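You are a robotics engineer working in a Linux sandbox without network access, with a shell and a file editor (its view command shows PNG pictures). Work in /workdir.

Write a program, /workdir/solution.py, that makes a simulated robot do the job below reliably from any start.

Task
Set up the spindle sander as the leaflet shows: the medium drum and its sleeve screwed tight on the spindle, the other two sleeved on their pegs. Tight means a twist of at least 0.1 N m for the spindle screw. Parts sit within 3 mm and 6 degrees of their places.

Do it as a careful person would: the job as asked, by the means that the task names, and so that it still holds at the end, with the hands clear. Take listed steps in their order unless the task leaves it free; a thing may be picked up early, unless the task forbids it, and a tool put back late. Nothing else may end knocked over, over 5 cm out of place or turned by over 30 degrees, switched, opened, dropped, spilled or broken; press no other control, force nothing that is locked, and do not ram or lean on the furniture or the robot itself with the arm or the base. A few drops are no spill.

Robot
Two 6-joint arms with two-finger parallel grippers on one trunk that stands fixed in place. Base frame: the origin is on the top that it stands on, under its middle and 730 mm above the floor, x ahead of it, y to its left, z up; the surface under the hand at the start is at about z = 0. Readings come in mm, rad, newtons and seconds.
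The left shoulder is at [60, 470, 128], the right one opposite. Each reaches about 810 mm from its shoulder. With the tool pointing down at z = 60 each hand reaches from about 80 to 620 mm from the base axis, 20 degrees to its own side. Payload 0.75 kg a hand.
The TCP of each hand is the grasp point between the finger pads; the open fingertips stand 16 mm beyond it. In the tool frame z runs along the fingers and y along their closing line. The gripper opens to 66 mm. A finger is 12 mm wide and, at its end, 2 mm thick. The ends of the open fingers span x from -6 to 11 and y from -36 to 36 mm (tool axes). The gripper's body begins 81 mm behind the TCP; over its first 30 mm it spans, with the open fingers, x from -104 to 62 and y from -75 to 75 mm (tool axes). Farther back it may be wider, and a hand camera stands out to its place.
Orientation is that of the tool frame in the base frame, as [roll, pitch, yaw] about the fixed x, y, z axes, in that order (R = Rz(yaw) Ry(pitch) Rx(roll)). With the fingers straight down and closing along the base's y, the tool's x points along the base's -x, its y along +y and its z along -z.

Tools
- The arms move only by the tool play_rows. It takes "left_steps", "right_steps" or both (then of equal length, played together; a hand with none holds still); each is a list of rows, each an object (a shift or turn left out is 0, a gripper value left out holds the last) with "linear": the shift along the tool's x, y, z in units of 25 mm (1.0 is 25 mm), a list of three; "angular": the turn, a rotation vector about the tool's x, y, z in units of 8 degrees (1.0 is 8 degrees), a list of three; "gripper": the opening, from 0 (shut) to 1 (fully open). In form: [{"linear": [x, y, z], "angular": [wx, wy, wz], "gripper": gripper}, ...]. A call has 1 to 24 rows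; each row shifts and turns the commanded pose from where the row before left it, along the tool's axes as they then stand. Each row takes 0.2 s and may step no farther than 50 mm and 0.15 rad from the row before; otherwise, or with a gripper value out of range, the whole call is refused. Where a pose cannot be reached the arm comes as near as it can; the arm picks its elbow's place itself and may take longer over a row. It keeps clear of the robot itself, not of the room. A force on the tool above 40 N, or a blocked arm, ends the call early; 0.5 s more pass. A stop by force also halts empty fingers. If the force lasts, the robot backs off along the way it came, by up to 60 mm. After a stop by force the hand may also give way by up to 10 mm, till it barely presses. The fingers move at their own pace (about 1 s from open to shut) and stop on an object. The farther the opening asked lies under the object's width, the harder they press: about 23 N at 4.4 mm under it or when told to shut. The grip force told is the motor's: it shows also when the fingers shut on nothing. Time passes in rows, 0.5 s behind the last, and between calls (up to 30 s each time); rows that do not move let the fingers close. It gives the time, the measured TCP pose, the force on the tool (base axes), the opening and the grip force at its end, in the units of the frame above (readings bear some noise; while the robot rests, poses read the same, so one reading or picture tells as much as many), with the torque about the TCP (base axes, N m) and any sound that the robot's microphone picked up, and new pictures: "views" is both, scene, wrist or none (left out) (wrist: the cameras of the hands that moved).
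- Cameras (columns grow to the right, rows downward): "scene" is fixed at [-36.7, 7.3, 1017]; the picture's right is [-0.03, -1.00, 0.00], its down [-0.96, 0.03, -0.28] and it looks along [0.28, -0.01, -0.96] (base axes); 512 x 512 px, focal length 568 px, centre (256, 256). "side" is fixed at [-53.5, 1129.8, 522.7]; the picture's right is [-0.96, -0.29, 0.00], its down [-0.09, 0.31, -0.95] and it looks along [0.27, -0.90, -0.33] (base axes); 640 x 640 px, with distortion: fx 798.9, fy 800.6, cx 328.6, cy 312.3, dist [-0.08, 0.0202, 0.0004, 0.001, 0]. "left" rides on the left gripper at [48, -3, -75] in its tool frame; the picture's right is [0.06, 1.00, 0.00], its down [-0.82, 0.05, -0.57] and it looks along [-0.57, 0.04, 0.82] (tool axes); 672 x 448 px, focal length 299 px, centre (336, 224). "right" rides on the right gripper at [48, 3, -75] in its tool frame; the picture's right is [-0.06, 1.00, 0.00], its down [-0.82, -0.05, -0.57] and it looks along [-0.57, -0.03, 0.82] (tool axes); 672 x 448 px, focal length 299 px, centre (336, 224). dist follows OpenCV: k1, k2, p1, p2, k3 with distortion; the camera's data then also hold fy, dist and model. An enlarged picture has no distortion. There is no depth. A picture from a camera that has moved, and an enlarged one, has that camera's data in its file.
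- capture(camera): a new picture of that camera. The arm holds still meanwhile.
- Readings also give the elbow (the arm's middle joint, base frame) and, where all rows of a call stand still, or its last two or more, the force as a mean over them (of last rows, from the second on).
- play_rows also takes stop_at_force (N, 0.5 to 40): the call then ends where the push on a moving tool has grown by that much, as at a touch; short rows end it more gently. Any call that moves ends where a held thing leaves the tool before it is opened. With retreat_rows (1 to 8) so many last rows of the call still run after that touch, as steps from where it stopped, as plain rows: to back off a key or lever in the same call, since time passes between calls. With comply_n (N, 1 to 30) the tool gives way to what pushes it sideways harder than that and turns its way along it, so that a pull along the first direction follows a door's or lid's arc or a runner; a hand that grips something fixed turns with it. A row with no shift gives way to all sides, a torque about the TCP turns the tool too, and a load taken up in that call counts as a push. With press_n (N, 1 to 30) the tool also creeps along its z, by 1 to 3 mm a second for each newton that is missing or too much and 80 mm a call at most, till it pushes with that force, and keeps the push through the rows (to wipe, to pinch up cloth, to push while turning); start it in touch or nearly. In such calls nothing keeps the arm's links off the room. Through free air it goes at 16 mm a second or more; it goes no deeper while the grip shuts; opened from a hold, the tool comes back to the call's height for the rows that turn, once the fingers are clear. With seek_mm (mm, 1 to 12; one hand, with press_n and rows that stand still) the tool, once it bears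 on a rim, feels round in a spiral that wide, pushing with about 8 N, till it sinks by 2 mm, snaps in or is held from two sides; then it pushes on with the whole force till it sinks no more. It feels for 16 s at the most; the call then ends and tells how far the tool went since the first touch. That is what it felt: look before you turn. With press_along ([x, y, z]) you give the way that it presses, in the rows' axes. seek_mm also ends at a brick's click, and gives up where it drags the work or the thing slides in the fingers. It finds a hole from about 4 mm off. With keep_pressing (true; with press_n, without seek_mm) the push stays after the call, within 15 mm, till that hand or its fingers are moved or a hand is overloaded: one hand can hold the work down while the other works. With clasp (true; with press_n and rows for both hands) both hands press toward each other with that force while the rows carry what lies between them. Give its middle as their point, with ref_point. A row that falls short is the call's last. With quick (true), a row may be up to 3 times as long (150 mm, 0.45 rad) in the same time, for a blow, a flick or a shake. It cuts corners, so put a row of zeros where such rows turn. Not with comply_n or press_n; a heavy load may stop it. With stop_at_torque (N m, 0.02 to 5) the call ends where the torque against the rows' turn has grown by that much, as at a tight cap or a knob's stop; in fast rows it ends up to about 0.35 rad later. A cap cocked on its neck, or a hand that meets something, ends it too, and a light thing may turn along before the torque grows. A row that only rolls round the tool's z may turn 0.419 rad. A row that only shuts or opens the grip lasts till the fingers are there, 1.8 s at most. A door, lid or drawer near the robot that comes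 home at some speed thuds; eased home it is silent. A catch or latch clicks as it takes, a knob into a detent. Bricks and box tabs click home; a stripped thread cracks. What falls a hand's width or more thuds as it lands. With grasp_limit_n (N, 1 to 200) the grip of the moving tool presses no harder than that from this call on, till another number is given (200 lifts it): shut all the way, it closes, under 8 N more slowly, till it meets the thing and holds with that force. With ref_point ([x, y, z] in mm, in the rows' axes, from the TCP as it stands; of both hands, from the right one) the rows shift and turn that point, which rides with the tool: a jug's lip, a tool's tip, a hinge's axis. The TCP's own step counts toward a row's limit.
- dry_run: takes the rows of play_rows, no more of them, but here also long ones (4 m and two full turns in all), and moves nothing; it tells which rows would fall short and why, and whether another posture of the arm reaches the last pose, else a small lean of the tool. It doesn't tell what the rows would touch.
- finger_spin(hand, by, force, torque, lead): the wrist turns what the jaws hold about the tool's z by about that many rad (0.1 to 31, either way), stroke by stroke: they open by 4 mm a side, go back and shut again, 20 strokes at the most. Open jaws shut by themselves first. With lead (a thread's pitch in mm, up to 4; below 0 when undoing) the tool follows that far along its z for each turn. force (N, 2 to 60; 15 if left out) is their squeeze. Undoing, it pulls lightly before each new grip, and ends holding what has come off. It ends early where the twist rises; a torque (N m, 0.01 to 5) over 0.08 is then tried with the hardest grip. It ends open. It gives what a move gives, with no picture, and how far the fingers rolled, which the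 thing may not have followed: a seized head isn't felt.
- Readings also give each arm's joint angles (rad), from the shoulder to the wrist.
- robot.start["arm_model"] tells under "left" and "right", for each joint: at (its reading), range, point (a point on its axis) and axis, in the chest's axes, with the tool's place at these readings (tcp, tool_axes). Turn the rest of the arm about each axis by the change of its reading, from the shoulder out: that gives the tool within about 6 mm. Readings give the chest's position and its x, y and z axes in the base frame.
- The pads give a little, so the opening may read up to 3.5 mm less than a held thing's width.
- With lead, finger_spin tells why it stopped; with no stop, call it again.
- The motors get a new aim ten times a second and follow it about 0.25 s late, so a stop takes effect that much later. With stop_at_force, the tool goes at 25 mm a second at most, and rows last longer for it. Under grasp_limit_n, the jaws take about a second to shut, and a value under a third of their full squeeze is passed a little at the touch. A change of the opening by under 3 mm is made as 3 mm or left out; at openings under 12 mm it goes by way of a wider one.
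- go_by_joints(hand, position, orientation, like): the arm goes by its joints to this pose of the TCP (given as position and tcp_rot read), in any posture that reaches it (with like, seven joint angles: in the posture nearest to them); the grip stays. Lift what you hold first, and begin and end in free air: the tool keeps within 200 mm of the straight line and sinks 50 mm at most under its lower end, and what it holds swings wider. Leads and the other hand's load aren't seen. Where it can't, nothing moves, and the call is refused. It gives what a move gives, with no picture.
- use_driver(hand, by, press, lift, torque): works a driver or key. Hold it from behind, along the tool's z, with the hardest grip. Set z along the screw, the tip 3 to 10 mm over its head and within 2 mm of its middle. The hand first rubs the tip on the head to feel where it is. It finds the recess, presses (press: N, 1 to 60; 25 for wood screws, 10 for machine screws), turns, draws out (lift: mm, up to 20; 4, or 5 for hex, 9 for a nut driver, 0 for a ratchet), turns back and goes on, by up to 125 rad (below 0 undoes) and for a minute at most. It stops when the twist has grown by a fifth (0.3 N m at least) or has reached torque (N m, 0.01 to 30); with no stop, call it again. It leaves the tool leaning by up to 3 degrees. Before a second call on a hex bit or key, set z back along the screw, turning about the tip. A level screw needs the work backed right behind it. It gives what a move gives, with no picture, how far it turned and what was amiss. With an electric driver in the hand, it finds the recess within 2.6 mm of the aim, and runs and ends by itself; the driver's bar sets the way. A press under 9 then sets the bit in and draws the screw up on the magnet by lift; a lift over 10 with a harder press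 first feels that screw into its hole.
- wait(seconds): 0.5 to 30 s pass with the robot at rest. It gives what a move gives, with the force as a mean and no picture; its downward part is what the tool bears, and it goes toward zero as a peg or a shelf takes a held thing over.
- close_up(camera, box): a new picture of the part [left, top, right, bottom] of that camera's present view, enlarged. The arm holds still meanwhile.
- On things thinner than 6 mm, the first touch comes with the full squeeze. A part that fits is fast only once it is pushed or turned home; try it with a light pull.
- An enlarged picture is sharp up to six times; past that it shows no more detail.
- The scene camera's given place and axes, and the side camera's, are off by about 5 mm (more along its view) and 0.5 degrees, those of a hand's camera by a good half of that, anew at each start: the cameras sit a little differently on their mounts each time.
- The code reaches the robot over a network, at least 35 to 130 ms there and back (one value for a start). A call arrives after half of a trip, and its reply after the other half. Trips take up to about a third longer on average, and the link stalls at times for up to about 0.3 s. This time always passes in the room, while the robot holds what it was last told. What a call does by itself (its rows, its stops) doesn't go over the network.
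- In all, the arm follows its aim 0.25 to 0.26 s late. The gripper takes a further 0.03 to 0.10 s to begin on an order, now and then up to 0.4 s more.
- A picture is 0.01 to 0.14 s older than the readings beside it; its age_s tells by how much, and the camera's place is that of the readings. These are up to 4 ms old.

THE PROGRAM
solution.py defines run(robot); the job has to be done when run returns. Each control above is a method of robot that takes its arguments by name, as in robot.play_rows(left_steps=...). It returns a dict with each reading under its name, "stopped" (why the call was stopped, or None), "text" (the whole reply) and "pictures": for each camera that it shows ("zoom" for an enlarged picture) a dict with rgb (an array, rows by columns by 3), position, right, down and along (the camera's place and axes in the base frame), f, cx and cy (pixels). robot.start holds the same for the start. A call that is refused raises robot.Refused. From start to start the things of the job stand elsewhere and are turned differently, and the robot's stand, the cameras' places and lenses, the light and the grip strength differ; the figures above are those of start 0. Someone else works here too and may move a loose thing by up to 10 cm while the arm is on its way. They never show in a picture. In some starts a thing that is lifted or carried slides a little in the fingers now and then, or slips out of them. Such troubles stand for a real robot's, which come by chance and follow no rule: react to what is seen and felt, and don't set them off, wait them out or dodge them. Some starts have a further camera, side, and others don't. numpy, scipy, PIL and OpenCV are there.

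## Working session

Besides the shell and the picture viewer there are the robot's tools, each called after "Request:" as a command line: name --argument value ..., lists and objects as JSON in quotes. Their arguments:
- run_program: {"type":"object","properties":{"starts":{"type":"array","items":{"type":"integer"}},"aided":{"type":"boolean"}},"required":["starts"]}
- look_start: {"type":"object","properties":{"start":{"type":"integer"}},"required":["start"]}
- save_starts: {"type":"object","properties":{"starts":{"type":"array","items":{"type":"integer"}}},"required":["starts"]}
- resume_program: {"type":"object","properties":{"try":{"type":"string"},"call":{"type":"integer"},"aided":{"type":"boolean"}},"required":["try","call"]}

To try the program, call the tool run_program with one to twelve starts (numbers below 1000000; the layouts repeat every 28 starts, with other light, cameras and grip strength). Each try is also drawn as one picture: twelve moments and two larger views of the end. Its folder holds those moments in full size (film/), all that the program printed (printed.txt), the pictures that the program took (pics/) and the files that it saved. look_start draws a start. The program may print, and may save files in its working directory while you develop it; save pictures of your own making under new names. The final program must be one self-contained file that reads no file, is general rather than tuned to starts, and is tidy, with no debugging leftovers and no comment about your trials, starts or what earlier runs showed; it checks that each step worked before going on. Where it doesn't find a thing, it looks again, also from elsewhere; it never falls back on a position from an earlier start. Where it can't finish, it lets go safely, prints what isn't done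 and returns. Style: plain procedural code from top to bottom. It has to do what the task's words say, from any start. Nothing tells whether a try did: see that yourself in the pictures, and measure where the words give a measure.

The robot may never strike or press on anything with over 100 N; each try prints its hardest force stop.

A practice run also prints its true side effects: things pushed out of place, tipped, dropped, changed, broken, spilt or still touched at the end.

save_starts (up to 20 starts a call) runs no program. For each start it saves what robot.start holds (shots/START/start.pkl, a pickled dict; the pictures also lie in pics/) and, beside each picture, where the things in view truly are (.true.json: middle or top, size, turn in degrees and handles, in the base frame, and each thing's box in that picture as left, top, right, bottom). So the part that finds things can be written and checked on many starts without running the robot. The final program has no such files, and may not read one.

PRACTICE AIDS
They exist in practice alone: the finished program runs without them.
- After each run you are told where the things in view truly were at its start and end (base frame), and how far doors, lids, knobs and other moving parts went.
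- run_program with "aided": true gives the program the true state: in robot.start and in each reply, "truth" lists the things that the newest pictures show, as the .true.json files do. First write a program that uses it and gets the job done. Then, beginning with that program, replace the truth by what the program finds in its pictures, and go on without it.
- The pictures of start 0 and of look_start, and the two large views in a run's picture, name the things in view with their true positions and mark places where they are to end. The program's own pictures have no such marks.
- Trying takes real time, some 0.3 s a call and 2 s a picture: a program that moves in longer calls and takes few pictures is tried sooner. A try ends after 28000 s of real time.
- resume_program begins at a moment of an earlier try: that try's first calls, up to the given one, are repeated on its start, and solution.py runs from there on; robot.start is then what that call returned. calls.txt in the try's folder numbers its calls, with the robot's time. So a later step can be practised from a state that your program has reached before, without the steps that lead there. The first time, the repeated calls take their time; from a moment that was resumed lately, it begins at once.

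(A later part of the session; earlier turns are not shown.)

Request:
run_program --starts '[128,129,130,131,132,133,134,135,136,137,138,139]'

```text
start 128: the program ran to its end; ended at 769 s after 508 calls; force stops 0; side effects: none; picture: runs/041_start128/film.png
truly, at the start (base frame, mm): spindle sander middle [189.0, -46.0, 80.0], turned -85.0 degrees; bottom washer middle [349.0, 113.0, 23.0], turned -89.0 degrees; medium rubber drum middle [396.0, 288.0, 47.0], turned -172.0 degrees; medium sanding sleeve middle [450.0, 91.0, 47.0], turned 12.0 degrees; small rubber drum middle [163.0, -231.0, 47.0], turned 44.0 degrees; small sanding sleeve middle [341.0, -267.0, 47.0], turned -171.0 degrees; large rubber drum middle [440.0, -282.0, 47.0], turned -15.0 degrees; large sanding sleeve middle [423.0, -45.0, 47.0], turned 49.0 degrees; throat ring middle [342.0, 198.0, 26.0], turned -89.0 degrees; clamp disc middle [352.0, -410.0, 17.0], turned 138.0 degrees; spindle screw middle [414.0, -217.0, 16.0], turned 1.0 degrees; spindle sander board middle [318.0, -78.0, 12.0], turned -89.0 degrees; electric cross screwdriver middle [424.0, -415.0, 171.0], turned -89.0 degrees; electric cross screwdriver shaft middle [425.0, -415.0, 67.0], turned to -0.0 degrees (shut 0.0, open 360.0); tool block middle [425.0, -415.0, 47.0], turned -89.0 degrees; spindle sander leaflet middle [614.0, -45.0, 133.0], turned -93.0 degrees
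truly, at the end (base frame, mm): spindle sander middle [189.0, -46.0, 80.0], turned -85.0 degrees; bottom washer middle [185.0, 2.0, 75.0], turned -132.0 degrees; medium rubber drum middle [184.0, 1.0, 112.0], turned -136.0 degrees; medium sanding sleeve middle [184.0, 1.0, 112.0], turned 66.0 degrees; small rubber drum middle [153.0, -138.0, 60.0], turned 82.0 degrees; small sanding sleeve middle [153.0, -138.0, 59.0], turned 178.0 degrees; large rubber drum middle [230.0, -132.0, 63.0], turned 23.0 degrees; large sanding sleeve middle [230.0, -132.0, 63.0], turned 90.0 degrees; throat ring middle [185.0, 1.0, 76.0], turned -123.0 degrees; clamp disc middle [182.0, 1.0, 151.0], turned -63.0 degrees; spindle screw middle [182.0, 1.0, 148.0], turned 114.0 degrees; electric cross screwdriver middle [422.0, -418.0, 171.0], turned -91.0 degrees; way bar (green end pushed in: it drives in; red: o middle [416.0, -417.0, 121.0], slid to 5.0 (shut -5.0, open 5.0); electric cross screwdriver shaft middle [421.0, -416.0, 67.0], turned to -2596.0 degrees (shut 0.0, open 360.0); tool block middle [421.0, -416.0, 47.0], turned -89.0 degrees
truly, parts that move: electric cross screwdriver shaft turns from 0 (shut) to 360 (open) degrees: -0 at the start, -2596 to 0.8 on the way, -2596 at the end; way bar (green end pushed in: it drives in; red: o slides from -5 (shut) to 5 (open) mm: 5 at the start, 5 to 5 on the way, 5 at the end
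The sander is set up.

start 129: the program ran to its end; ended at 970 s after 561 calls; force stops 0; side effects: none; picture: runs/041_start129/film.png
truly, at the start (base frame, mm): spindle sander middle [351.0, 30.0, 82.0], turned -90.0 degrees; bottom washer middle [426.0, 222.0, 23.0], turned -90.0 degrees; medium rubber drum middle [320.0, 326.0, 47.0], turned -138.0 degrees; medium sanding sleeve middle [516.0, 61.0, 47.0], turned -151.0 degrees; small rubber drum middle [184.0, -7.0, 13.0], turned -90.0 degrees; small sanding sleeve middle [399.0, -315.0, 47.0], turned 92.0 degrees; large rubber drum middle [421.0, -147.0, 47.0], turned 102.0 degrees; large sanding sleeve middle [312.0, -230.0, 47.0], turned -34.0 degrees; throat ring middle [421.0, 307.0, 26.0], turned -90.0 degrees; clamp disc middle [225.0, -142.0, 14.0], turned -79.0 degrees; spindle screw middle [490.0, 268.0, 16.0], turned 123.0 degrees; electric cross screwdriver middle [490.0, -307.0, 171.0], turned -90.0 degrees; way bar (green end pushed in: it drives in; red: o middle [485.0, -307.0, 120.0], slid to 5.0 (shut -5.0, open 5.0); electric cross screwdriver shaft middle [491.0, -308.0, 67.0], turned to -0.0 degrees (shut 0.0, open 360.0); tool block middle [491.0, -308.0, 47.0], turned -90.0 degrees; spindle sander board middle [391.0, 32.0, 12.0], turned -90.0 degrees
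truly, at the end (base frame, mm): spindle sander middle [351.0, 30.0, 82.0], turned -90.0 degrees; bottom washer middle [351.0, 77.0, 76.0], turned -36.0 degrees; medium rubber drum middle [351.0, 77.0, 114.0], turned 65.0 degrees; medium sanding sleeve middle [351.0, 77.0, 113.0], turned -158.0 degrees; small rubber drum middle [305.0, -59.0, 63.0], turned 147.0 degrees; small sanding sleeve middle [305.0, -59.0, 63.0], turned 143.0 degrees; large rubber drum middle [383.0, -61.0, 63.0], turned 133.0 degrees; large sanding sleeve middle [383.0, -61.0, 63.0], turned 107.0 degrees; throat ring middle [350.0, 77.0, 78.0], turned -76.0 degrees; clamp disc middle [350.0, 77.0, 153.0], turned -164.0 degrees; spindle screw middle [351.0, 77.0, 149.0], turned -98.0 degrees; electric cross screwdriver middle [489.0, -307.0, 171.0], turned -89.0 degrees; way bar (green end pushed in: it drives in; red: o middle [483.0, -307.0, 121.0], slid to 5.0 (shut -5.0, open 5.0); electric cross screwdriver shaft middle [487.0, -308.0, 67.0], turned to -2416.5 degrees (shut 0.0, open 360.0); tool block middle [487.0, -309.0, 47.0], turned -89.0 degrees
truly, parts that move: way bar (green end pushed in: it drives in; red: o slides from -5 (shut) to 5 (open) mm: 5 at the start, 5 to 5 on the way, 5 at the end; electric cross screwdriver shaft turns from 0 (shut) to 360 (open) degrees: -0 at the start, -2416.5 to -0 on the way, -2416.5 at the end
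The sander is set up.

start 130: the program ran to its end; ended at 986 s after 658 calls; force stops 0; side effects: none; picture: runs/041_start130/film.png
truly, at the start (base frame, mm): spindle sander middle [249.0, -44.0, 82.0], turned 129.0 degrees; bottom washer middle [400.0, 167.0, 23.0], turned -89.0 degrees; medium rubber drum middle [499.0, 121.0, 47.0], turned -126.0 degrees; medium sanding sleeve middle [407.0, 347.0, 47.0], turned 9.0 degrees; small rubber drum middle [214.0, -235.0, 47.0], turned -83.0 degrees; small sanding sleeve middle [445.0, 19.0, 47.0], turned 4.0 degrees; large rubber drum middle [307.0, -316.0, 47.0], turned -117.0 degrees; large sanding sleeve middle [496.0, -228.0, 47.0], turned 42.0 degrees; throat ring middle [394.0, 252.0, 26.0], turned -89.0 degrees; clamp disc middle [482.0, -86.0, 17.0], turned 147.0 degrees; spindle screw middle [432.0, -87.0, 16.0], turned -85.0 degrees; electric cross screwdriver middle [471.0, -362.0, 171.0], turned -89.0 degrees; way bar (green end pushed in: it drives in; red: o middle [467.0, -362.0, 120.0], slid to 5.0 (shut -5.0, open 5.0); electric cross screwdriver shaft middle [472.0, -362.0, 67.0], turned to -0.0 degrees (shut 0.0, open 360.0); tool block middle [472.0, -362.0, 47.0], turned -89.0 degrees; spindle sander board middle [368.0, -24.0, 12.0], turned -89.0 degrees
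truly, at the end (base frame, mm): spindle sander middle [249.0, -44.0, 82.0], turned 129.0 degrees; bottom washer middle [279.0, -81.0, 76.0], turned 141.0 degrees; medium rubber drum middle [279.0, -81.0, 114.0], turned -50.0 degrees; medium sanding sleeve middle [279.0, -81.0, 113.0], turned 109.0 degrees; small rubber drum middle [228.0, 54.0, 63.0], turned -46.0 degrees; small sanding sleeve middle [228.0, 53.0, 63.0], turned -73.0 degrees; large rubber drum middle [168.0, 5.0, 63.0], turned 169.0 degrees; large sanding sleeve middle [168.0, 5.0, 63.0], turned 16.0 degrees; throat ring middle [279.0, -81.0, 78.0], turned 46.0 degrees; clamp disc middle [279.0, -81.0, 153.0], turned 15.0 degrees; spindle screw middle [279.0, -81.0, 149.0], turned 145.0 degrees; electric cross screwdriver middle [470.0, -365.0, 171.0], turned -91.0 degrees; way bar (green end pushed in: it drives in; red: o middle [464.0, -364.0, 121.0], slid to 5.0 (shut -5.0, open 5.0); electric cross screwdriver shaft middle [469.0, -363.0, 67.0], turned to -2585.9 degrees (shut 0.0, open 360.0); tool block middle [468.0, -363.0, 47.0], turned -89.0 degrees
truly, parts that move: way bar (green end pushed in: it drives in; red: o slides from -5 (shut) to 5 (open) mm: 5 at the start, 5 to 5 on the way, 5 at the end; electric cross screwdriver shaft turns from 0 (shut) to 360 (open) degrees: -0 at the start, -2586 to 0.7 on the way, -2585.9 at the end
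The sander is set up.

start 131: the program ran to its end; ended at 840 s after 563 calls; force stops 0; side effects: none; picture: runs/041_start131/film.png
truly, at the start (base frame, mm): spindle sander middle [253.0, -100.0, 80.0], turned -4.0 degrees; bottom washer middle [374.0, 152.0, 23.0], turned -91.0 degrees; medium rubber drum middle [282.0, 122.0, 47.0], turned 147.0 degrees; medium sanding sleeve middle [367.0, 78.0, 47.0], turned 5.0 degrees; small rubber drum middle [370.0, -233.0, 47.0], turned -124.0 degrees; small sanding sleeve middle [454.0, -80.0, 47.0], turned -62.0 degrees; large rubber drum middle [475.0, 50.0, 47.0], turned -7.0 degrees; large sanding sleeve middle [448.0, -164.0, 47.0], turned -79.0 degrees; throat ring middle [370.0, 238.0, 26.0], turned -91.0 degrees; clamp disc middle [297.0, -280.0, 17.0], turned -96.0 degrees; spindle screw middle [285.0, 69.0, 16.0], turned 83.0 degrees; spindle sander board middle [337.0, -37.0, 12.0], turned -91.0 degrees; electric cross screwdriver middle [433.0, -378.0, 171.0], turned -91.0 degrees; way bar (green end pushed in: it drives in; red: o middle [428.0, -378.0, 120.0], slid to 5.0 (shut -5.0, open 5.0); electric cross screwdriver shaft middle [434.0, -378.0, 67.0], turned to -0.0 degrees (shut 0.0, open 360.0); spindle sander leaflet middle [637.0, -67.0, 133.0], turned -92.0 degrees
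truly, at the end (base frame, mm): spindle sander middle [253.0, -100.0, 80.0], turned -4.0 degrees; bottom washer middle [206.0, -97.0, 74.0], turned -60.0 degrees; medium rubber drum middle [205.0, -97.0, 111.0], turned 148.0 degrees; medium sanding sleeve middle [205.0, -97.0, 111.0], turned 19.0 degrees; small rubber drum middle [341.0, -151.0, 63.0], turned 114.0 degrees; small sanding sleeve middle [341.0, -152.0, 62.0], turned -10.0 degrees; large rubber drum middle [344.0, -74.0, 63.0], turned 129.0 degrees; large sanding sleeve middle [344.0, -74.0, 62.0], turned 9.0 degrees; throat ring middle [206.0, -97.0, 76.0], turned -85.0 degrees; clamp disc middle [205.0, -97.0, 150.0], turned -78.0 degrees; spindle screw middle [205.0, -97.0, 147.0], turned 28.0 degrees; electric cross screwdriver middle [432.0, -379.0, 171.0], turned -91.0 degrees; way bar (green end pushed in: it drives in; red: o middle [426.0, -379.0, 121.0], slid to 5.0 (shut -5.0, open 5.0); electric cross screwdriver shaft middle [431.0, -379.0, 67.0], turned to -2361.6 degrees (shut 0.0, open 360.0); tool block middle [430.0, -379.0, 47.0], turned -91.0 degrees
truly, parts that move: way bar (green end pushed in: it drives in; red: o slides from -5 (shut) to 5 (open) mm: 5 at the start, 5 to 5 on the way, 5 at the end; electric cross screwdriver shaft turns from 0 (shut) to 360 (open) degrees: -0 at the start, -2361.6 to -0 on the way, -2361.6 at the end
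The sander is set up.

start 132: the program ran to its end; ended at 1081 s after 681 calls; force stops 1, the hardest at 40 N; side effects: none; picture: runs/041_start132/film.png
truly, at the start (base frame, mm): spindle sander middle [389.0, 21.0, 82.0], turned -179.0 degrees; bottom washer middle [391.0, 175.0, 23.0], turned -89.0 degrees; medium rubber drum middle [510.0, 333.0, 47.0], turned -82.0 degrees; medium sanding sleeve middle [433.0, 333.0, 47.0], turned 14.0 degrees; small rubber drum middle [361.0, -320.0, 47.0], turned 139.0 degrees; small sanding sleeve middle [223.0, -254.0, 47.0], turned -83.0 degrees; large rubber drum middle [327.0, -105.0, 47.0], turned 102.0 degrees; large sanding sleeve middle [443.0, -226.0, 47.0], turned 34.0 degrees; throat ring middle [385.0, 260.0, 26.0], turned -89.0 degrees; clamp disc middle [218.0, -108.0, 17.0], turned 61.0 degrees; spindle screw middle [489.0, 175.0, 16.0], turned 26.0 degrees; spindle sander board middle [358.0, -15.0, 12.0], turned -89.0 degrees; electric cross screwdriver middle [461.0, -353.0, 171.0], turned -89.0 degrees; way bar (green end pushed in: it drives in; red: o middle [457.0, -353.0, 120.0], slid to 5.0 (shut -5.0, open 5.0); spindle sander leaflet middle [650.0, -138.0, 133.0], turned -92.0 degrees; electric cross screwdriver shaft middle [462.0, -354.0, 67.0], turned to -0.0 degrees (shut 0.0, open 360.0)
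truly, at the end (base frame, mm): spindle sander middle [390.0, 21.0, 82.0], turned -179.0 degrees; bottom washer middle [437.0, 23.0, 76.0], turned -57.0 degrees; medium rubber drum middle [436.0, 22.0, 114.0], turned 24.0 degrees; medium sanding sleeve middle [437.0, 23.0, 113.0], turned -89.0 degrees; small rubber drum middle [300.0, 64.0, 63.0], turned -163.0 degrees; small sanding sleeve middle [300.0, 64.0, 63.0], turned 37.0 degrees; large rubber drum middle [301.0, -12.0, 63.0], turned 40.0 degrees; large sanding sleeve middle [301.0, -13.0, 63.0], turned 33.0 degrees; throat ring middle [437.0, 22.0, 78.0], turned 132.0 degrees; clamp disc middle [437.0, 22.0, 153.0], turned 51.0 degrees; spindle screw middle [437.0, 22.0, 149.0], turned 70.0 degrees; electric cross screwdriver middle [457.0, -352.0, 171.0], turned -89.0 degrees; way bar (green end pushed in: it drives in; red: o middle [453.0, -353.0, 120.0], slid to 5.0 (shut -5.0, open 5.0); electric cross screwdriver shaft middle [460.0, -354.0, 67.0], turned to -2418.5 degrees (shut 0.0, open 360.0); tool block middle [460.0, -355.0, 47.0], turned -89.0 degrees
truly, parts that move: way bar (green end pushed in: it drives in; red: o slides from -5 (shut) to 5 (open) mm: 5 at the start, 5 to 5 on the way, 5 at the end; electric cross screwdriver shaft turns from 0 (shut) to 360 (open) degrees: -0 at the start, -2418.6 to 0.2 on the way, -2418.5 at the end
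The sander is set up.

start 133: the program ran to its end; ended at 810 s after 500 calls; force stops 0; side effects: none; picture: runs/041_start133/film.png
truly, at the start (base frame, mm): spindle sander middle [162.0, -67.0, 79.0], turned -105.0 degrees; bottom washer middle [366.0, 107.0, 23.0], turned -89.0 degrees; medium rubber drum middle [289.0, 159.0, 47.0], turned 19.0 degrees; medium sanding sleeve middle [440.0, 240.0, 47.0], turned -12.0 degrees; small rubber drum middle [387.0, -119.0, 47.0], turned 63.0 degrees; small sanding sleeve middle [367.0, -359.0, 47.0], turned 32.0 degrees; large rubber drum middle [407.0, -182.0, 47.0], turned -72.0 degrees; large sanding sleeve middle [319.0, -287.0, 47.0], turned 126.0 degrees; throat ring middle [360.0, 192.0, 26.0], turned -89.0 degrees; clamp disc middle [212.0, -282.0, 17.0], turned -20.0 degrees; spindle screw middle [459.0, -88.0, 16.0], turned -47.0 degrees; spindle sander board middle [333.0, -84.0, 12.0], turned -89.0 degrees; electric cross screwdriver middle [437.0, -422.0, 171.0], turned -89.0 degrees; way bar (green end pushed in: it drives in; red: o middle [432.0, -422.0, 120.0], slid to 5.0 (shut -5.0, open 5.0); spindle sander leaflet middle [616.0, -149.0, 133.0], turned -91.0 degrees; electric cross screwdriver shaft middle [438.0, -422.0, 67.0], turned to -0.0 degrees (shut 0.0, open 360.0)
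truly, at the end (base frame, mm): spindle sander middle [162.0, -67.0, 79.0], turned -104.0 degrees; bottom washer middle [174.0, -20.0, 75.0], turned -76.0 degrees; medium rubber drum middle [170.0, -21.0, 112.0], turned 98.0 degrees; medium sanding sleeve middle [169.0, -20.0, 111.0], turned 41.0 degrees; small rubber drum middle [99.0, -142.0, 53.0], turned -157.0 degrees; small sanding sleeve middle [98.0, -142.0, 52.0], turned 39.0 degrees; large rubber drum middle [172.0, -162.0, 62.0], turned -100.0 degrees; large sanding sleeve middle [172.0, -161.0, 61.0], turned 96.0 degrees; throat ring middle [174.0, -20.0, 76.0], turned -77.0 degrees; clamp disc middle [166.0, -20.0, 151.0], turned -18.0 degrees; spindle screw middle [166.0, -20.0, 147.0], turned 105.0 degrees; electric cross screwdriver middle [438.0, -424.0, 171.0], turned -90.0 degrees; way bar (green end pushed in: it drives in; red: o middle [432.0, -424.0, 121.0], slid to 5.0 (shut -5.0, open 5.0); electric cross screwdriver shaft middle [436.0, -423.0, 67.0], turned to -2393.0 degrees (shut 0.0, open 360.0); tool block middle [436.0, -423.0, 47.0], turned -89.0 degrees
truly, parts that move: way bar (green end pushed in: it drives in; red: o slides from -5 (shut) to 5 (open) mm: 5 at the start, 5 to 5 on the way, 5 at the end; electric cross screwdriver shaft turns from 0 (shut) to 360 (open) degrees: -0 at the start, -2393.1 to 0.2 on the way, -2393 at the end
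The sander is set up.

start 134: the program ran to its end; ended at 803 s after 518 calls; force stops 0; side effects: none; picture: runs/041_start134/film.png
truly, at the start (base frame, mm): spindle sander middle [286.0, -36.0, 82.0], turned -89.0 degrees; bottom washer middle [356.0, 158.0, 23.0], turned -89.0 degrees; medium rubber drum middle [523.0, 319.0, 19.0], turned 91.0 degrees; medium sanding sleeve middle [263.0, 245.0, 47.0], turned -163.0 degrees; small rubber drum middle [123.0, -126.0, 13.0], turned -89.0 degrees; small sanding sleeve middle [338.0, -241.0, 47.0], turned -53.0 degrees; large rubber drum middle [248.0, -322.0, 47.0], turned -119.0 degrees; large sanding sleeve middle [412.0, -254.0, 47.0], turned 94.0 degrees; throat ring middle [349.0, 243.0, 26.0], turned -89.0 degrees; clamp disc middle [175.0, -264.0, 17.0], turned -142.0 degrees; spindle screw middle [233.0, 191.0, 16.0], turned -87.0 degrees; spindle sander board middle [326.0, -33.0, 12.0], turned -89.0 degrees; electric cross screwdriver middle [433.0, -370.0, 171.0], turned -89.0 degrees; way bar (green end pushed in: it drives in; red: o middle [429.0, -370.0, 120.0], slid to 5.0 (shut -5.0, open 5.0); spindle sander leaflet middle [614.0, -102.0, 133.0], turned -90.0 degrees; electric cross screwdriver shaft middle [434.0, -370.0, 67.0], turned to -0.0 degrees (shut 0.0, open 360.0)
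truly, at the end (base frame, mm): spindle sander middle [286.0, -36.0, 82.0], turned -89.0 degrees; bottom washer middle [285.0, 11.0, 76.0], turned -95.0 degrees; medium rubber drum middle [285.0, 11.0, 114.0], turned 175.0 degrees; medium sanding sleeve middle [285.0, 11.0, 113.0], turned -163.0 degrees; small rubber drum middle [243.0, -127.0, 63.0], turned -174.0 degrees; small sanding sleeve middle [243.0, -127.0, 63.0], turned -66.0 degrees; large rubber drum middle [321.0, -125.0, 63.0], turned -79.0 degrees; large sanding sleeve middle [321.0, -125.0, 63.0], turned 7.0 degrees; throat ring middle [285.0, 11.0, 78.0], turned -65.0 degrees; clamp disc middle [285.0, 11.0, 153.0], turned -31.0 degrees; spindle screw middle [285.0, 11.0, 149.0], turned -124.0 degrees; electric cross screwdriver middle [428.0, -369.0, 171.0], turned -88.0 degrees; way bar (green end pushed in: it drives in; red: o middle [424.0, -370.0, 120.0], slid to 5.0 (shut -5.0, open 5.0); electric cross screwdriver shaft middle [430.0, -370.0, 67.0], turned to -2410.9 degrees (shut 0.0, open 360.0); tool block middle [430.0, -371.0, 47.0], turned -89.0 degrees
truly, parts that move: way bar (green end pushed in: it drives in; red: o slides from -5 (shut) to 5 (open) mm: 5 at the start, 5 to 5 on the way, 5 at the end; electric cross screwdriver shaft turns from 0 (shut) to 360 (open) degrees: -0 at the start, -2410.9 to 0.1 on the way, -2410.9 at the end
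The sander is set up.

start 135: the program ran to its end; ended at 804 s after 518 calls; force stops 0; side effects: none; picture: runs/041_start135/film.png
truly, at the start (base frame, mm): spindle sander middle [217.0, -97.0, 82.0], turned 73.0 degrees; bottom washer middle [395.0, 204.0, 23.0], turned -89.0 degrees; medium rubber drum middle [298.0, 196.0, 47.0], turned 60.0 degrees; medium sanding sleeve middle [375.0, 385.0, 47.0], turned -26.0 degrees; small rubber drum middle [458.0, 51.0, 47.0], turned -6.0 degrees; small sanding sleeve middle [397.0, -319.0, 47.0], turned -105.0 degrees; large rubber drum middle [423.0, 121.0, 47.0], turned -135.0 degrees; large sanding sleeve middle [421.0, -220.0, 47.0], turned 162.0 degrees; throat ring middle [389.0, 289.0, 26.0], turned -89.0 degrees; clamp disc middle [466.0, -6.0, 17.0], turned 35.0 degrees; spindle screw middle [350.0, 85.0, 16.0], turned 15.0 degrees; spindle sander board middle [364.0, 14.0, 12.0], turned -89.0 degrees; electric cross screwdriver middle [468.0, -324.0, 171.0], turned -89.0 degrees; way bar (green end pushed in: it drives in; red: o middle [464.0, -324.0, 120.0], slid to 5.0 (shut -5.0, open 5.0); electric cross screwdriver shaft middle [469.0, -324.0, 67.0], turned to -0.0 degrees (shut 0.0, open 360.0); tool block middle [470.0, -324.0, 47.0], turned -89.0 degrees
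truly, at the end (base frame, mm): spindle sander middle [215.0, -97.0, 82.0], turned 73.0 degrees; bottom washer middle [201.0, -143.0, 74.0], turned -83.0 degrees; medium rubber drum middle [197.0, -143.0, 111.0], turned -98.0 degrees; medium sanding sleeve middle [197.0, -143.0, 111.0], turned -20.0 degrees; small rubber drum middle [287.0, -24.0, 72.0], turned -66.0 degrees; small sanding sleeve middle [287.0, -24.0, 72.0], turned 48.0 degrees; large rubber drum middle [214.0, -1.0, 64.0], turned 143.0 degrees; large sanding sleeve middle [213.0, -2.0, 64.0], turned 48.0 degrees; throat ring middle [201.0, -142.0, 76.0], turned -35.0 degrees; clamp disc middle [193.0, -143.0, 150.0], turned 98.0 degrees; spindle screw middle [194.0, -143.0, 147.0], turned 95.0 degrees; electric cross screwdriver middle [469.0, -325.0, 171.0], turned -88.0 degrees; way bar (green end pushed in: it drives in; red: o middle [463.0, -325.0, 121.0], slid to 5.0 (shut -5.0, open 5.0); electric cross screwdriver shaft middle [467.0, -325.0, 67.0], turned to -2418.6 degrees (shut 0.0, open 360.0); tool block middle [466.0, -325.0, 47.0], turned -89.0 degrees
truly, parts that move: way bar (green end pushed in: it drives in; red: o slides from -5 (shut) to 5 (open) mm: 5 at the start, 5 to 5 on the way, 5 at the end; electric cross screwdriver shaft turns from 0 (shut) to 360 (open) degrees: -0 at the start, -2418.6 to 0.2 on the way, -2418.6 at the end
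The sander is set up.

start 136: the program ran to its end; ended at 890 s after 576 calls; force stops 0; side effects: none; picture: runs/041_start136/film.png
truly, at the start (base frame, mm): spindle sander middle [325.0, -75.0, 82.0], turned -87.0 degrees; bottom washer middle [389.0, 121.0, 23.0], turned -87.0 degrees; medium rubber drum middle [288.0, 216.0, 47.0], turned 63.0 degrees; medium sanding sleeve middle [503.0, 241.0, 47.0], turned -110.0 degrees; small rubber drum middle [355.0, -328.0, 47.0], turned 132.0 degrees; small sanding sleeve middle [510.0, -47.0, 47.0], turned 23.0 degrees; large rubber drum middle [388.0, -417.0, 47.0], turned 123.0 degrees; large sanding sleeve middle [479.0, -216.0, 47.0], turned -107.0 degrees; throat ring middle [379.0, 206.0, 26.0], turned -87.0 degrees; clamp disc middle [283.0, -342.0, 17.0], turned 105.0 degrees; spindle screw middle [214.0, -15.0, 16.0], turned -136.0 degrees; spindle sander board middle [365.0, -70.0, 12.0], turned -87.0 degrees; electric cross screwdriver middle [484.0, -404.0, 171.0], turned -87.0 degrees; tool block middle [485.0, -404.0, 47.0], turned -87.0 degrees; spindle sander leaflet middle [681.0, -38.0, 133.0], turned -91.0 degrees
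truly, at the end (base frame, mm): spindle sander middle [325.0, -75.0, 82.0], turned -87.0 degrees; bottom washer middle [322.0, -27.0, 76.0], turned -49.0 degrees; medium rubber drum middle [323.0, -27.0, 114.0], turned 103.0 degrees; medium sanding sleeve middle [323.0, -28.0, 113.0], turned -140.0 degrees; small rubber drum middle [286.0, -168.0, 63.0], turned 162.0 degrees; small sanding sleeve middle [286.0, -167.0, 63.0], turned 11.0 degrees; large rubber drum middle [363.0, -163.0, 63.0], turned -33.0 degrees; large sanding sleeve middle [363.0, -163.0, 63.0], turned -77.0 degrees; throat ring middle [322.0, -28.0, 78.0], turned -132.0 degrees; clamp disc middle [322.0, -28.0, 153.0], turned 84.0 degrees; spindle screw middle [323.0, -28.0, 149.0], turned -126.0 degrees; electric cross screwdriver middle [479.0, -402.0, 171.0], turned -87.0 degrees; way bar (green end pushed in: it drives in; red: o middle [475.0, -403.0, 120.0], slid to 5.0 (shut -5.0, open 5.0); electric cross screwdriver shaft middle [480.0, -404.0, 67.0], turned to -2401.2 degrees (shut 0.0, open 360.0); tool block middle [480.0, -404.0, 47.0], turned -87.0 degrees
truly, parts that move: way bar (green end pushed in: it drives in; red: o slides from -5 (shut) to 5 (open) mm: 5 at the start, 5 to 5 on the way, 5 at the end; electric cross screwdriver shaft turns from 0 (shut) to 360 (open) degrees: -0 at the start, -2401.2 to 0.3 on the way, -2401.2 at the end
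The sander is set up.

start 137: the program ran to its end; ended at 705 s after 455 calls; force stops 0; side effects: none; picture: runs/041_start137/film.png
truly, at the start (base frame, mm): spindle sander middle [221.0, -29.0, 82.0], turned 109.0 degrees; bottom washer middle [393.0, 198.0, 23.0], turned -91.0 degrees; medium rubber drum middle [378.0, 380.0, 47.0], turned -150.0 degrees; medium sanding sleeve middle [505.0, 363.0, 47.0], turned 26.0 degrees; small rubber drum middle [432.0, -78.0, 47.0], turned -48.0 degrees; small sanding sleeve middle [570.0, -266.0, 15.0], turned -92.0 degrees; large rubber drum middle [445.0, 59.0, 47.0], turned 90.0 degrees; large sanding sleeve middle [419.0, -174.0, 47.0], turned -177.0 degrees; throat ring middle [390.0, 283.0, 26.0], turned -91.0 degrees; clamp disc middle [331.0, -294.0, 17.0], turned -101.0 degrees; spindle screw middle [522.0, -60.0, 4.0], turned 24.0 degrees; spindle sander board middle [355.0, 9.0, 12.0], turned -91.0 degrees; electric cross screwdriver middle [448.0, -333.0, 171.0], turned -91.0 degrees; way bar (green end pushed in: it drives in; red: o middle [443.0, -333.0, 120.0], slid to 5.0 (shut -5.0, open 5.0); electric cross screwdriver shaft middle [448.0, -333.0, 67.0], turned to -0.0 degrees (shut 0.0, open 360.0); tool block middle [449.0, -333.0, 47.0], turned -91.0 degrees
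truly, at the end (base frame, mm): spindle sander middle [221.0, -29.0, 82.0], turned 109.0 degrees; bottom washer middle [237.0, -73.0, 77.0], turned 11.0 degrees; medium rubber drum middle [237.0, -74.0, 114.0], turned -51.0 degrees; medium sanding sleeve middle [238.0, -74.0, 114.0], turned -103.0 degrees; small rubber drum middle [432.0, -78.0, 47.0], turned -48.0 degrees; small sanding sleeve middle [570.0, -266.0, 15.0], turned -92.0 degrees; large rubber drum middle [445.0, 59.0, 47.0], turned 90.0 degrees; large sanding sleeve middle [419.0, -174.0, 47.0], turned -177.0 degrees; throat ring middle [237.0, -73.0, 78.0], turned 16.0 degrees; clamp disc middle [237.0, -73.0, 154.0], turned -66.0 degrees; spindle screw middle [522.0, -62.0, 4.0], turned 26.0 degrees; electric cross screwdriver middle [448.0, -332.0, 171.0], turned -90.0 degrees; way bar (green end pushed in: it drives in; red: o middle [443.0, -332.0, 120.0], slid to 5.0 (shut -5.0, open 5.0); electric cross screwdriver shaft middle [449.0, -333.0, 67.0], turned to -0.8 degrees (shut 0.0, open 360.0); tool block middle [449.0, -333.0, 47.0], turned -91.0 degrees
truly, parts that move: way bar (green end pushed in: it drives in; red: o slides from -5 (shut) to 5 (open) mm: 5 at the start, 5 to 5 on the way, 5 at the end; electric cross screwdriver shaft turns from 0 (shut) to 360 (open) degrees: -0 at the start, -0.8 to -0 on the way, -0.8 at the end
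Not done: screw, tighten, large drum, small drum, large sleeve, small sleeve

start 138: the program ran to its end; ended at 758 s after 440 calls; force stops 0; side effects: none; picture: runs/041_start138/film.png
truly, at the start (base frame, mm): spindle sander middle [212.0, -246.0, 82.0], turned 108.0 degrees; bottom washer middle [372.0, 177.0, 23.0], turned -88.0 degrees; medium rubber drum middle [450.0, 342.0, 47.0], turned -43.0 degrees; medium sanding sleeve middle [311.0, 129.0, 47.0], turned -91.0 degrees; small rubber drum middle [375.0, 31.0, 47.0], turned -171.0 degrees; small sanding sleeve middle [454.0, 3.0, 47.0], turned -171.0 degrees; large rubber drum middle [380.0, -163.0, 47.0], turned -120.0 degrees; large sanding sleeve middle [464.0, -230.0, 47.0], turned -88.0 degrees; throat ring middle [364.0, 262.0, 26.0], turned -88.0 degrees; clamp disc middle [433.0, -54.0, 17.0], turned -5.0 degrees; spindle screw middle [294.0, 230.0, 16.0], turned 144.0 degrees; spindle sander board middle [345.0, -14.0, 12.0], turned -88.0 degrees; electric cross screwdriver middle [457.0, -350.0, 171.0], turned -88.0 degrees; way bar (green end pushed in: it drives in; red: o middle [453.0, -350.0, 120.0], slid to 5.0 (shut -5.0, open 5.0); tool block middle [458.0, -350.0, 47.0], turned -88.0 degrees; spindle sander leaflet middle [653.0, 48.0, 133.0], turned -86.0 degrees
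truly, at the end (base frame, mm): spindle sander middle [212.0, -246.0, 82.0], turned 108.0 degrees; bottom washer middle [227.0, -292.0, 77.0], turned -64.0 degrees; medium rubber drum middle [227.0, -292.0, 114.0], turned -112.0 degrees; medium sanding sleeve middle [228.0, -292.0, 114.0], turned -165.0 degrees; small rubber drum middle [375.0, 31.0, 47.0], turned -171.0 degrees; small sanding sleeve middle [454.0, 3.0, 47.0], turned -171.0 degrees; large rubber drum middle [380.0, -163.0, 47.0], turned -120.0 degrees; large sanding sleeve middle [464.0, -230.0, 47.0], turned -88.0 degrees; throat ring middle [226.0, -294.0, 144.0], turned 166.0 degrees; clamp disc middle [433.0, -54.0, 17.0], turned -5.0 degrees; spindle screw middle [294.0, 230.0, 16.0], turned 144.0 degrees; electric cross screwdriver middle [457.0, -349.0, 171.0], turned -88.0 degrees; way bar (green end pushed in: it drives in; red: o middle [453.0, -349.0, 120.0], slid to 5.0 (shut -5.0, open 5.0); electric cross screwdriver shaft middle [458.0, -350.0, 67.0], turned to -0.1 degrees (shut 0.0, open 360.0); tool block middle [458.0, -350.0, 47.0], turned -88.0 degrees
truly, parts that move: way bar (green end pushed in: it drives in; red: o slides from -5 (shut) to 5 (open) mm: 5 at the start, 5 to 5 on the way, 5 at the end; electric cross screwdriver shaft turns from 0 (shut) to 360 (open) degrees: -0 at the start, -0.1 to -0 on the way, -0.1 at the end
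Not done: throat ring, clamp disc, screw, tighten, large drum, small drum, large sleeve, small sleeve

start 139: the program ran to its end; ended at 814 s after 499 calls; force stops 0; side effects: none; picture: runs/041_start139/film.png
truly, at the start (base frame, mm): spindle sander middle [228.0, -10.0, 80.0], turned 176.0 degrees; bottom washer middle [370.0, 180.0, 23.0], turned -85.0 degrees; medium rubber drum middle [441.0, 233.0, 47.0], turned 157.0 degrees; medium sanding sleeve middle [225.0, 180.0, 47.0], turned 152.0 degrees; small rubber drum middle [254.0, -278.0, 47.0], turned -172.0 degrees; small sanding sleeve middle [379.0, -127.0, 47.0], turned 100.0 degrees; large rubber drum middle [484.0, -228.0, 47.0], turned 119.0 degrees; large sanding sleeve middle [423.0, 3.0, 47.0], turned -97.0 degrees; throat ring middle [357.0, 264.0, 26.0], turned -85.0 degrees; clamp disc middle [299.0, -148.0, 17.0], turned 73.0 degrees; spindle screw middle [419.0, 291.0, 16.0], turned 77.0 degrees; spindle sander board middle [352.0, -12.0, 12.0], turned -85.0 degrees; electric cross screwdriver middle [482.0, -341.0, 171.0], turned -85.0 degrees; way bar (green end pushed in: it drives in; red: o middle [477.0, -342.0, 120.0], slid to 5.0 (shut -5.0, open 5.0); electric cross screwdriver shaft middle [483.0, -341.0, 67.0], turned to -0.0 degrees (shut 0.0, open 360.0); tool block middle [483.0, -342.0, 47.0], turned -85.0 degrees
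truly, at the end (base frame, mm): spindle sander middle [228.0, -10.0, 80.0], turned 176.0 degrees; bottom washer middle [276.0, -13.0, 75.0], turned -60.0 degrees; medium rubber drum middle [275.0, -13.0, 113.0], turned 96.0 degrees; medium sanding sleeve middle [275.0, -13.0, 112.0], turned 139.0 degrees; small rubber drum middle [142.0, 42.0, 59.0], turned -160.0 degrees; small sanding sleeve middle [142.0, 42.0, 58.0], turned -154.0 degrees; large rubber drum middle [138.0, -36.0, 59.0], turned 4.0 degrees; large sanding sleeve middle [138.0, -36.0, 58.0], turned -168.0 degrees; throat ring middle [276.0, -14.0, 77.0], turned -3.0 degrees; clamp disc middle [274.0, -14.0, 152.0], turned -141.0 degrees; spindle screw middle [274.0, -14.0, 148.0], turned -109.0 degrees; electric cross screwdriver middle [481.0, -341.0, 171.0], turned -86.0 degrees; way bar (green end pushed in: it drives in; red: o middle [476.0, -342.0, 121.0], slid to 5.0 (shut -5.0, open 5.0); electric cross screwdriver shaft middle [481.0, -342.0, 67.0], turned to -2572.7 degrees (shut 0.0, open 360.0); tool block middle [480.0, -343.0, 47.0], turned -85.0 degrees
truly, parts that move: way bar (green end pushed in: it drives in; red: o slides from -5 (shut) to 5 (open) mm: 5 at the start, 5 to 5 on the way, 5 at the end; electric cross screwdriver shaft turns from 0 (shut) to 360 (open) degrees: -0 at the start, -2572.7 to 0.3 on the way, -2572.7 at the end
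The sander is set up.
```

```bash
cd /workdir; for s in 128 129 130 131 132 133 134 135 136 137 138 139; do echo $s $(grep "=====" runs/041_start$s/log.txt | awk '{printf "%s_%s_%s ", $2,$3,$4}' | tr ' ' '\n' | grep -v "_0" | tr '\n' ' '); done; grep -n -A70 "===== throat ring 0" runs/041_start138/log.txt | cut -c1-170
```

```text
128 screw_1_415.0
129 small_drum_1 small_drum_2 small_drum_3
130 medium_drum_1 medium_drum_2 throat_ring_1 screw_1_567.9
131 large_drum_1
132 throat_ring_1 throat_ring_2 throat_ring_3 clamp_disc_1 screw_1_575.4 screw_2_611.8 screw_3_649.3 screw_4_685.5
133 screw_1_391.7 screw_2_441.0
134 small_drum_1
135 throat_ring_1
136 screw_1_446.2 screw_2_475.0 screw_3_521.8
137 throat_ring_1 clamp_disc_1 screw_1_433.1 screw_2_455.9 screw_3_494.5 screw_4_520.2 screw_5_571.5 screw_6_605.5 screw_7_646.5 screw_8_661.2 screw_9_676.7
138 washer_1_123.7 medium_drum_1 throat_ring_1 throat_ring_2
139
270:===== throat ring 0 429.6
271-plan throat ring 8.5 left 0 429.6 [  0.     0.     1.   248.15  -0.77  12.  ]
272-travel right 0.0 0.0 2.4 [24. 68.] 0.0
273-travel left 0.0 0.0 43.3 [68. 71.] 0.0
274-  part throat ring 93 0.92 [371.67 262.32  27.3 ] [-0.69  0.72  2.19] [-0.03 -0.    1.  ]
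275-  shifts {'throat ring': 3}
276-  part throat ring 94 0.97 [372.48 261.95  26.72] [-0.62  1.41  0.72] [0. 0. 1.]
277-  part throat ring 95 0.97 [371.6  261.71  26.78] [-0.88 -0.24  0.05] [0.01 0.   1.  ]
278-  pick miss [ 1.32  0.38 -0.03]
279-   sink -2.5 2.4 [-0.4 -1.3  1.9]
280-   sink -1.5 -0.4 [-0.6  1.2  1.2]
281-  at grasp [ 2.83 -1.27  0.42] [-0.6  1.2  1.2] 459.1
282-  width -1.6 30.7
283-  held throat ring 96 0.98 [0.15 0.1  0.18] [ 0.06 -0.18 -0.  ] y 0.1
284-put down throat ring [248.15  -0.77  12.  ] [0. 0. 1.] 0.6402252442810217
285-travel left 0.0 0.0 8.4 [71. 50.] 0.0
286-   sink -2.5 2.8 [-0.5  2.4  4. ]
287-   sink -1.4 2.8 [-1.2  3.5  4.7]
288-   sink -0.2 2.8 [-1.6  2.8  5.4]
289-   sink 0.9 2.8 [-0.8  2.6  6.6]
290-   sink 2.0 2.8 [-1.5  4.5  8.3]
291-===== throat ring 1 481.3
292-plan throat ring 2.7 right 0 481.3 
293-travel left 0.0 0.0 41.3 [84. 68.] 0.0
294-travel right 0.0 0.0 38.6 [68. 85.] 0.0
295-  part throat ring 97 0.92 [251.85  -1.86  15.04] [-0.03 -1.66  0.03] [0. 0. 1.]
296-  shifts {'throat ring': 2}
297-  part throat ring 98 0.97 [252.29  -0.54  15.94] [ 1.57 -0.28 -0.06] [0. 0. 1.]
298-  part throat ring 99 0.98 [251.83  -0.49  16.2 ] [-0.46  0.05  0.26] [-0.  0.  1.]
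299-  pick miss [-1.11 -0.43  1.49]
300-   sink -2.5 2.4 [-0.2 -0.3  1.6]
301-   sink -1.5 2.4 [0.6 0.3 0.4]
302-   sink -0.5 1.9 [-1.1  0.5  1.7]
303-   sink 0.5 -0.1 [0.8 1.  1.3]
304-  at grasp [-1.34 -0.12  0.12] [0.8 1.  1.3] 509.4
305-  width -1.8 30.8
306-  held throat ring 100 0.94 [-0.36 -0.11 -0.21] [-0.19 -0.24  0.  ] y -0.1
307-travel right 0.0 0.0 9.9 [86. 37.] 0.0
308-  sander 101 1.0 74 [0.12 0.28 0.4 ] [ 0.1   0.05 -0.03]
309-  sander 102 1.0 77 [-0.1  -0.02 -0.17] [ 0.02 -0.02  0.07]
310-  sander 103 1.0 82 [ 0.1  -0.89 -0.01] [-0.08 -0.06  0.  ]
311- hover [ 0.34 -2.28  3.77] [-0.19 -0.31] [-0.4  1.2  2.1]
312-STOP 531.5 right stopped in row 8 (right hand): the held thing left the tool; the commanded pose is now the measured one
313-===== throat ring 2 536.4
314-travel right 0.0 0.0 42.7 [71. 68.] 0.0
315-sander [0.98 0.98 0.55]
316-survey 540.7 large drum [ 384. -165.   47.  100.] small drum [379.  29.  47. 100.] small sleeve [458.   2.  46. 100.] large sleeve [ 468. -231.   46.  100.] screw [29
317-travel right 0.0 0.0 40.7 [68. 68.] 0.0
318-  sander 104 0.97 172 [-0.55 -0.43 -0.11] [-0.05 -0.01  0.08]
319-  post throat ring 105 0.42 [ 1.13 -1.08  0.77] [0.42 0.33 0.3  0.33 0.36] [ 0.8  3.   6.7  8.9 13.4]
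320-  not on post True
321-  search 106 [ 232. -294.   81.] [0.03 0.02 0.01]
322-travel right 0.0 0.0 9.1 [68. 34.] 0.0
323-  search 107 [ 352. -256.   12.] [0.02 0.01 0.01]
324-travel right 0.22 0.0 7.4 [34. 49.] 0.0
325-  search 108 [ 272. -418.   12.] [0.01 0.01 0.01]
326-travel right 0.0 0.11 4.5 [49. 73.] 0.0
327-  search 109 [ 188. -151.   11.] [0.01 0.01 0.01]
328-travel right 0.0 0.0 1.2 [73. 43.] 0.3
329-  search 110 [ 114. -332.   11.] [0.01 0.01 0.01]
330-travel right 0.0 0.0 18.2 [43. 68.] 0.0
331-travel left 0.0 0.0 41.2 [68. 66.] 0.0
332-  search 111 [464. 319.  12.] [0.01 0.01 0.01]
333-travel left 0.0 0.0 22.3 [66. 47.] 0.0
334-  search 112 [208. 438.  12.] [0.05 0.02 0.01]
335-travel left 0.0 0.0 26.1 [47. 64.] 0.0
336-  search 113 [109. 193.  12.] [0.02 0.01 0.01]
337-travel left 0.0 0.0 39.6 [64. 68.] 0.0
338-travel right 0.0 0.0 10.5 [68. 75.] 0.0
339-  search 114 [499.  -9.  12.] [0.01 0.01 0.01]
340-travel right 0.0 0.0 29.6 [75. 55.] 0.0
```

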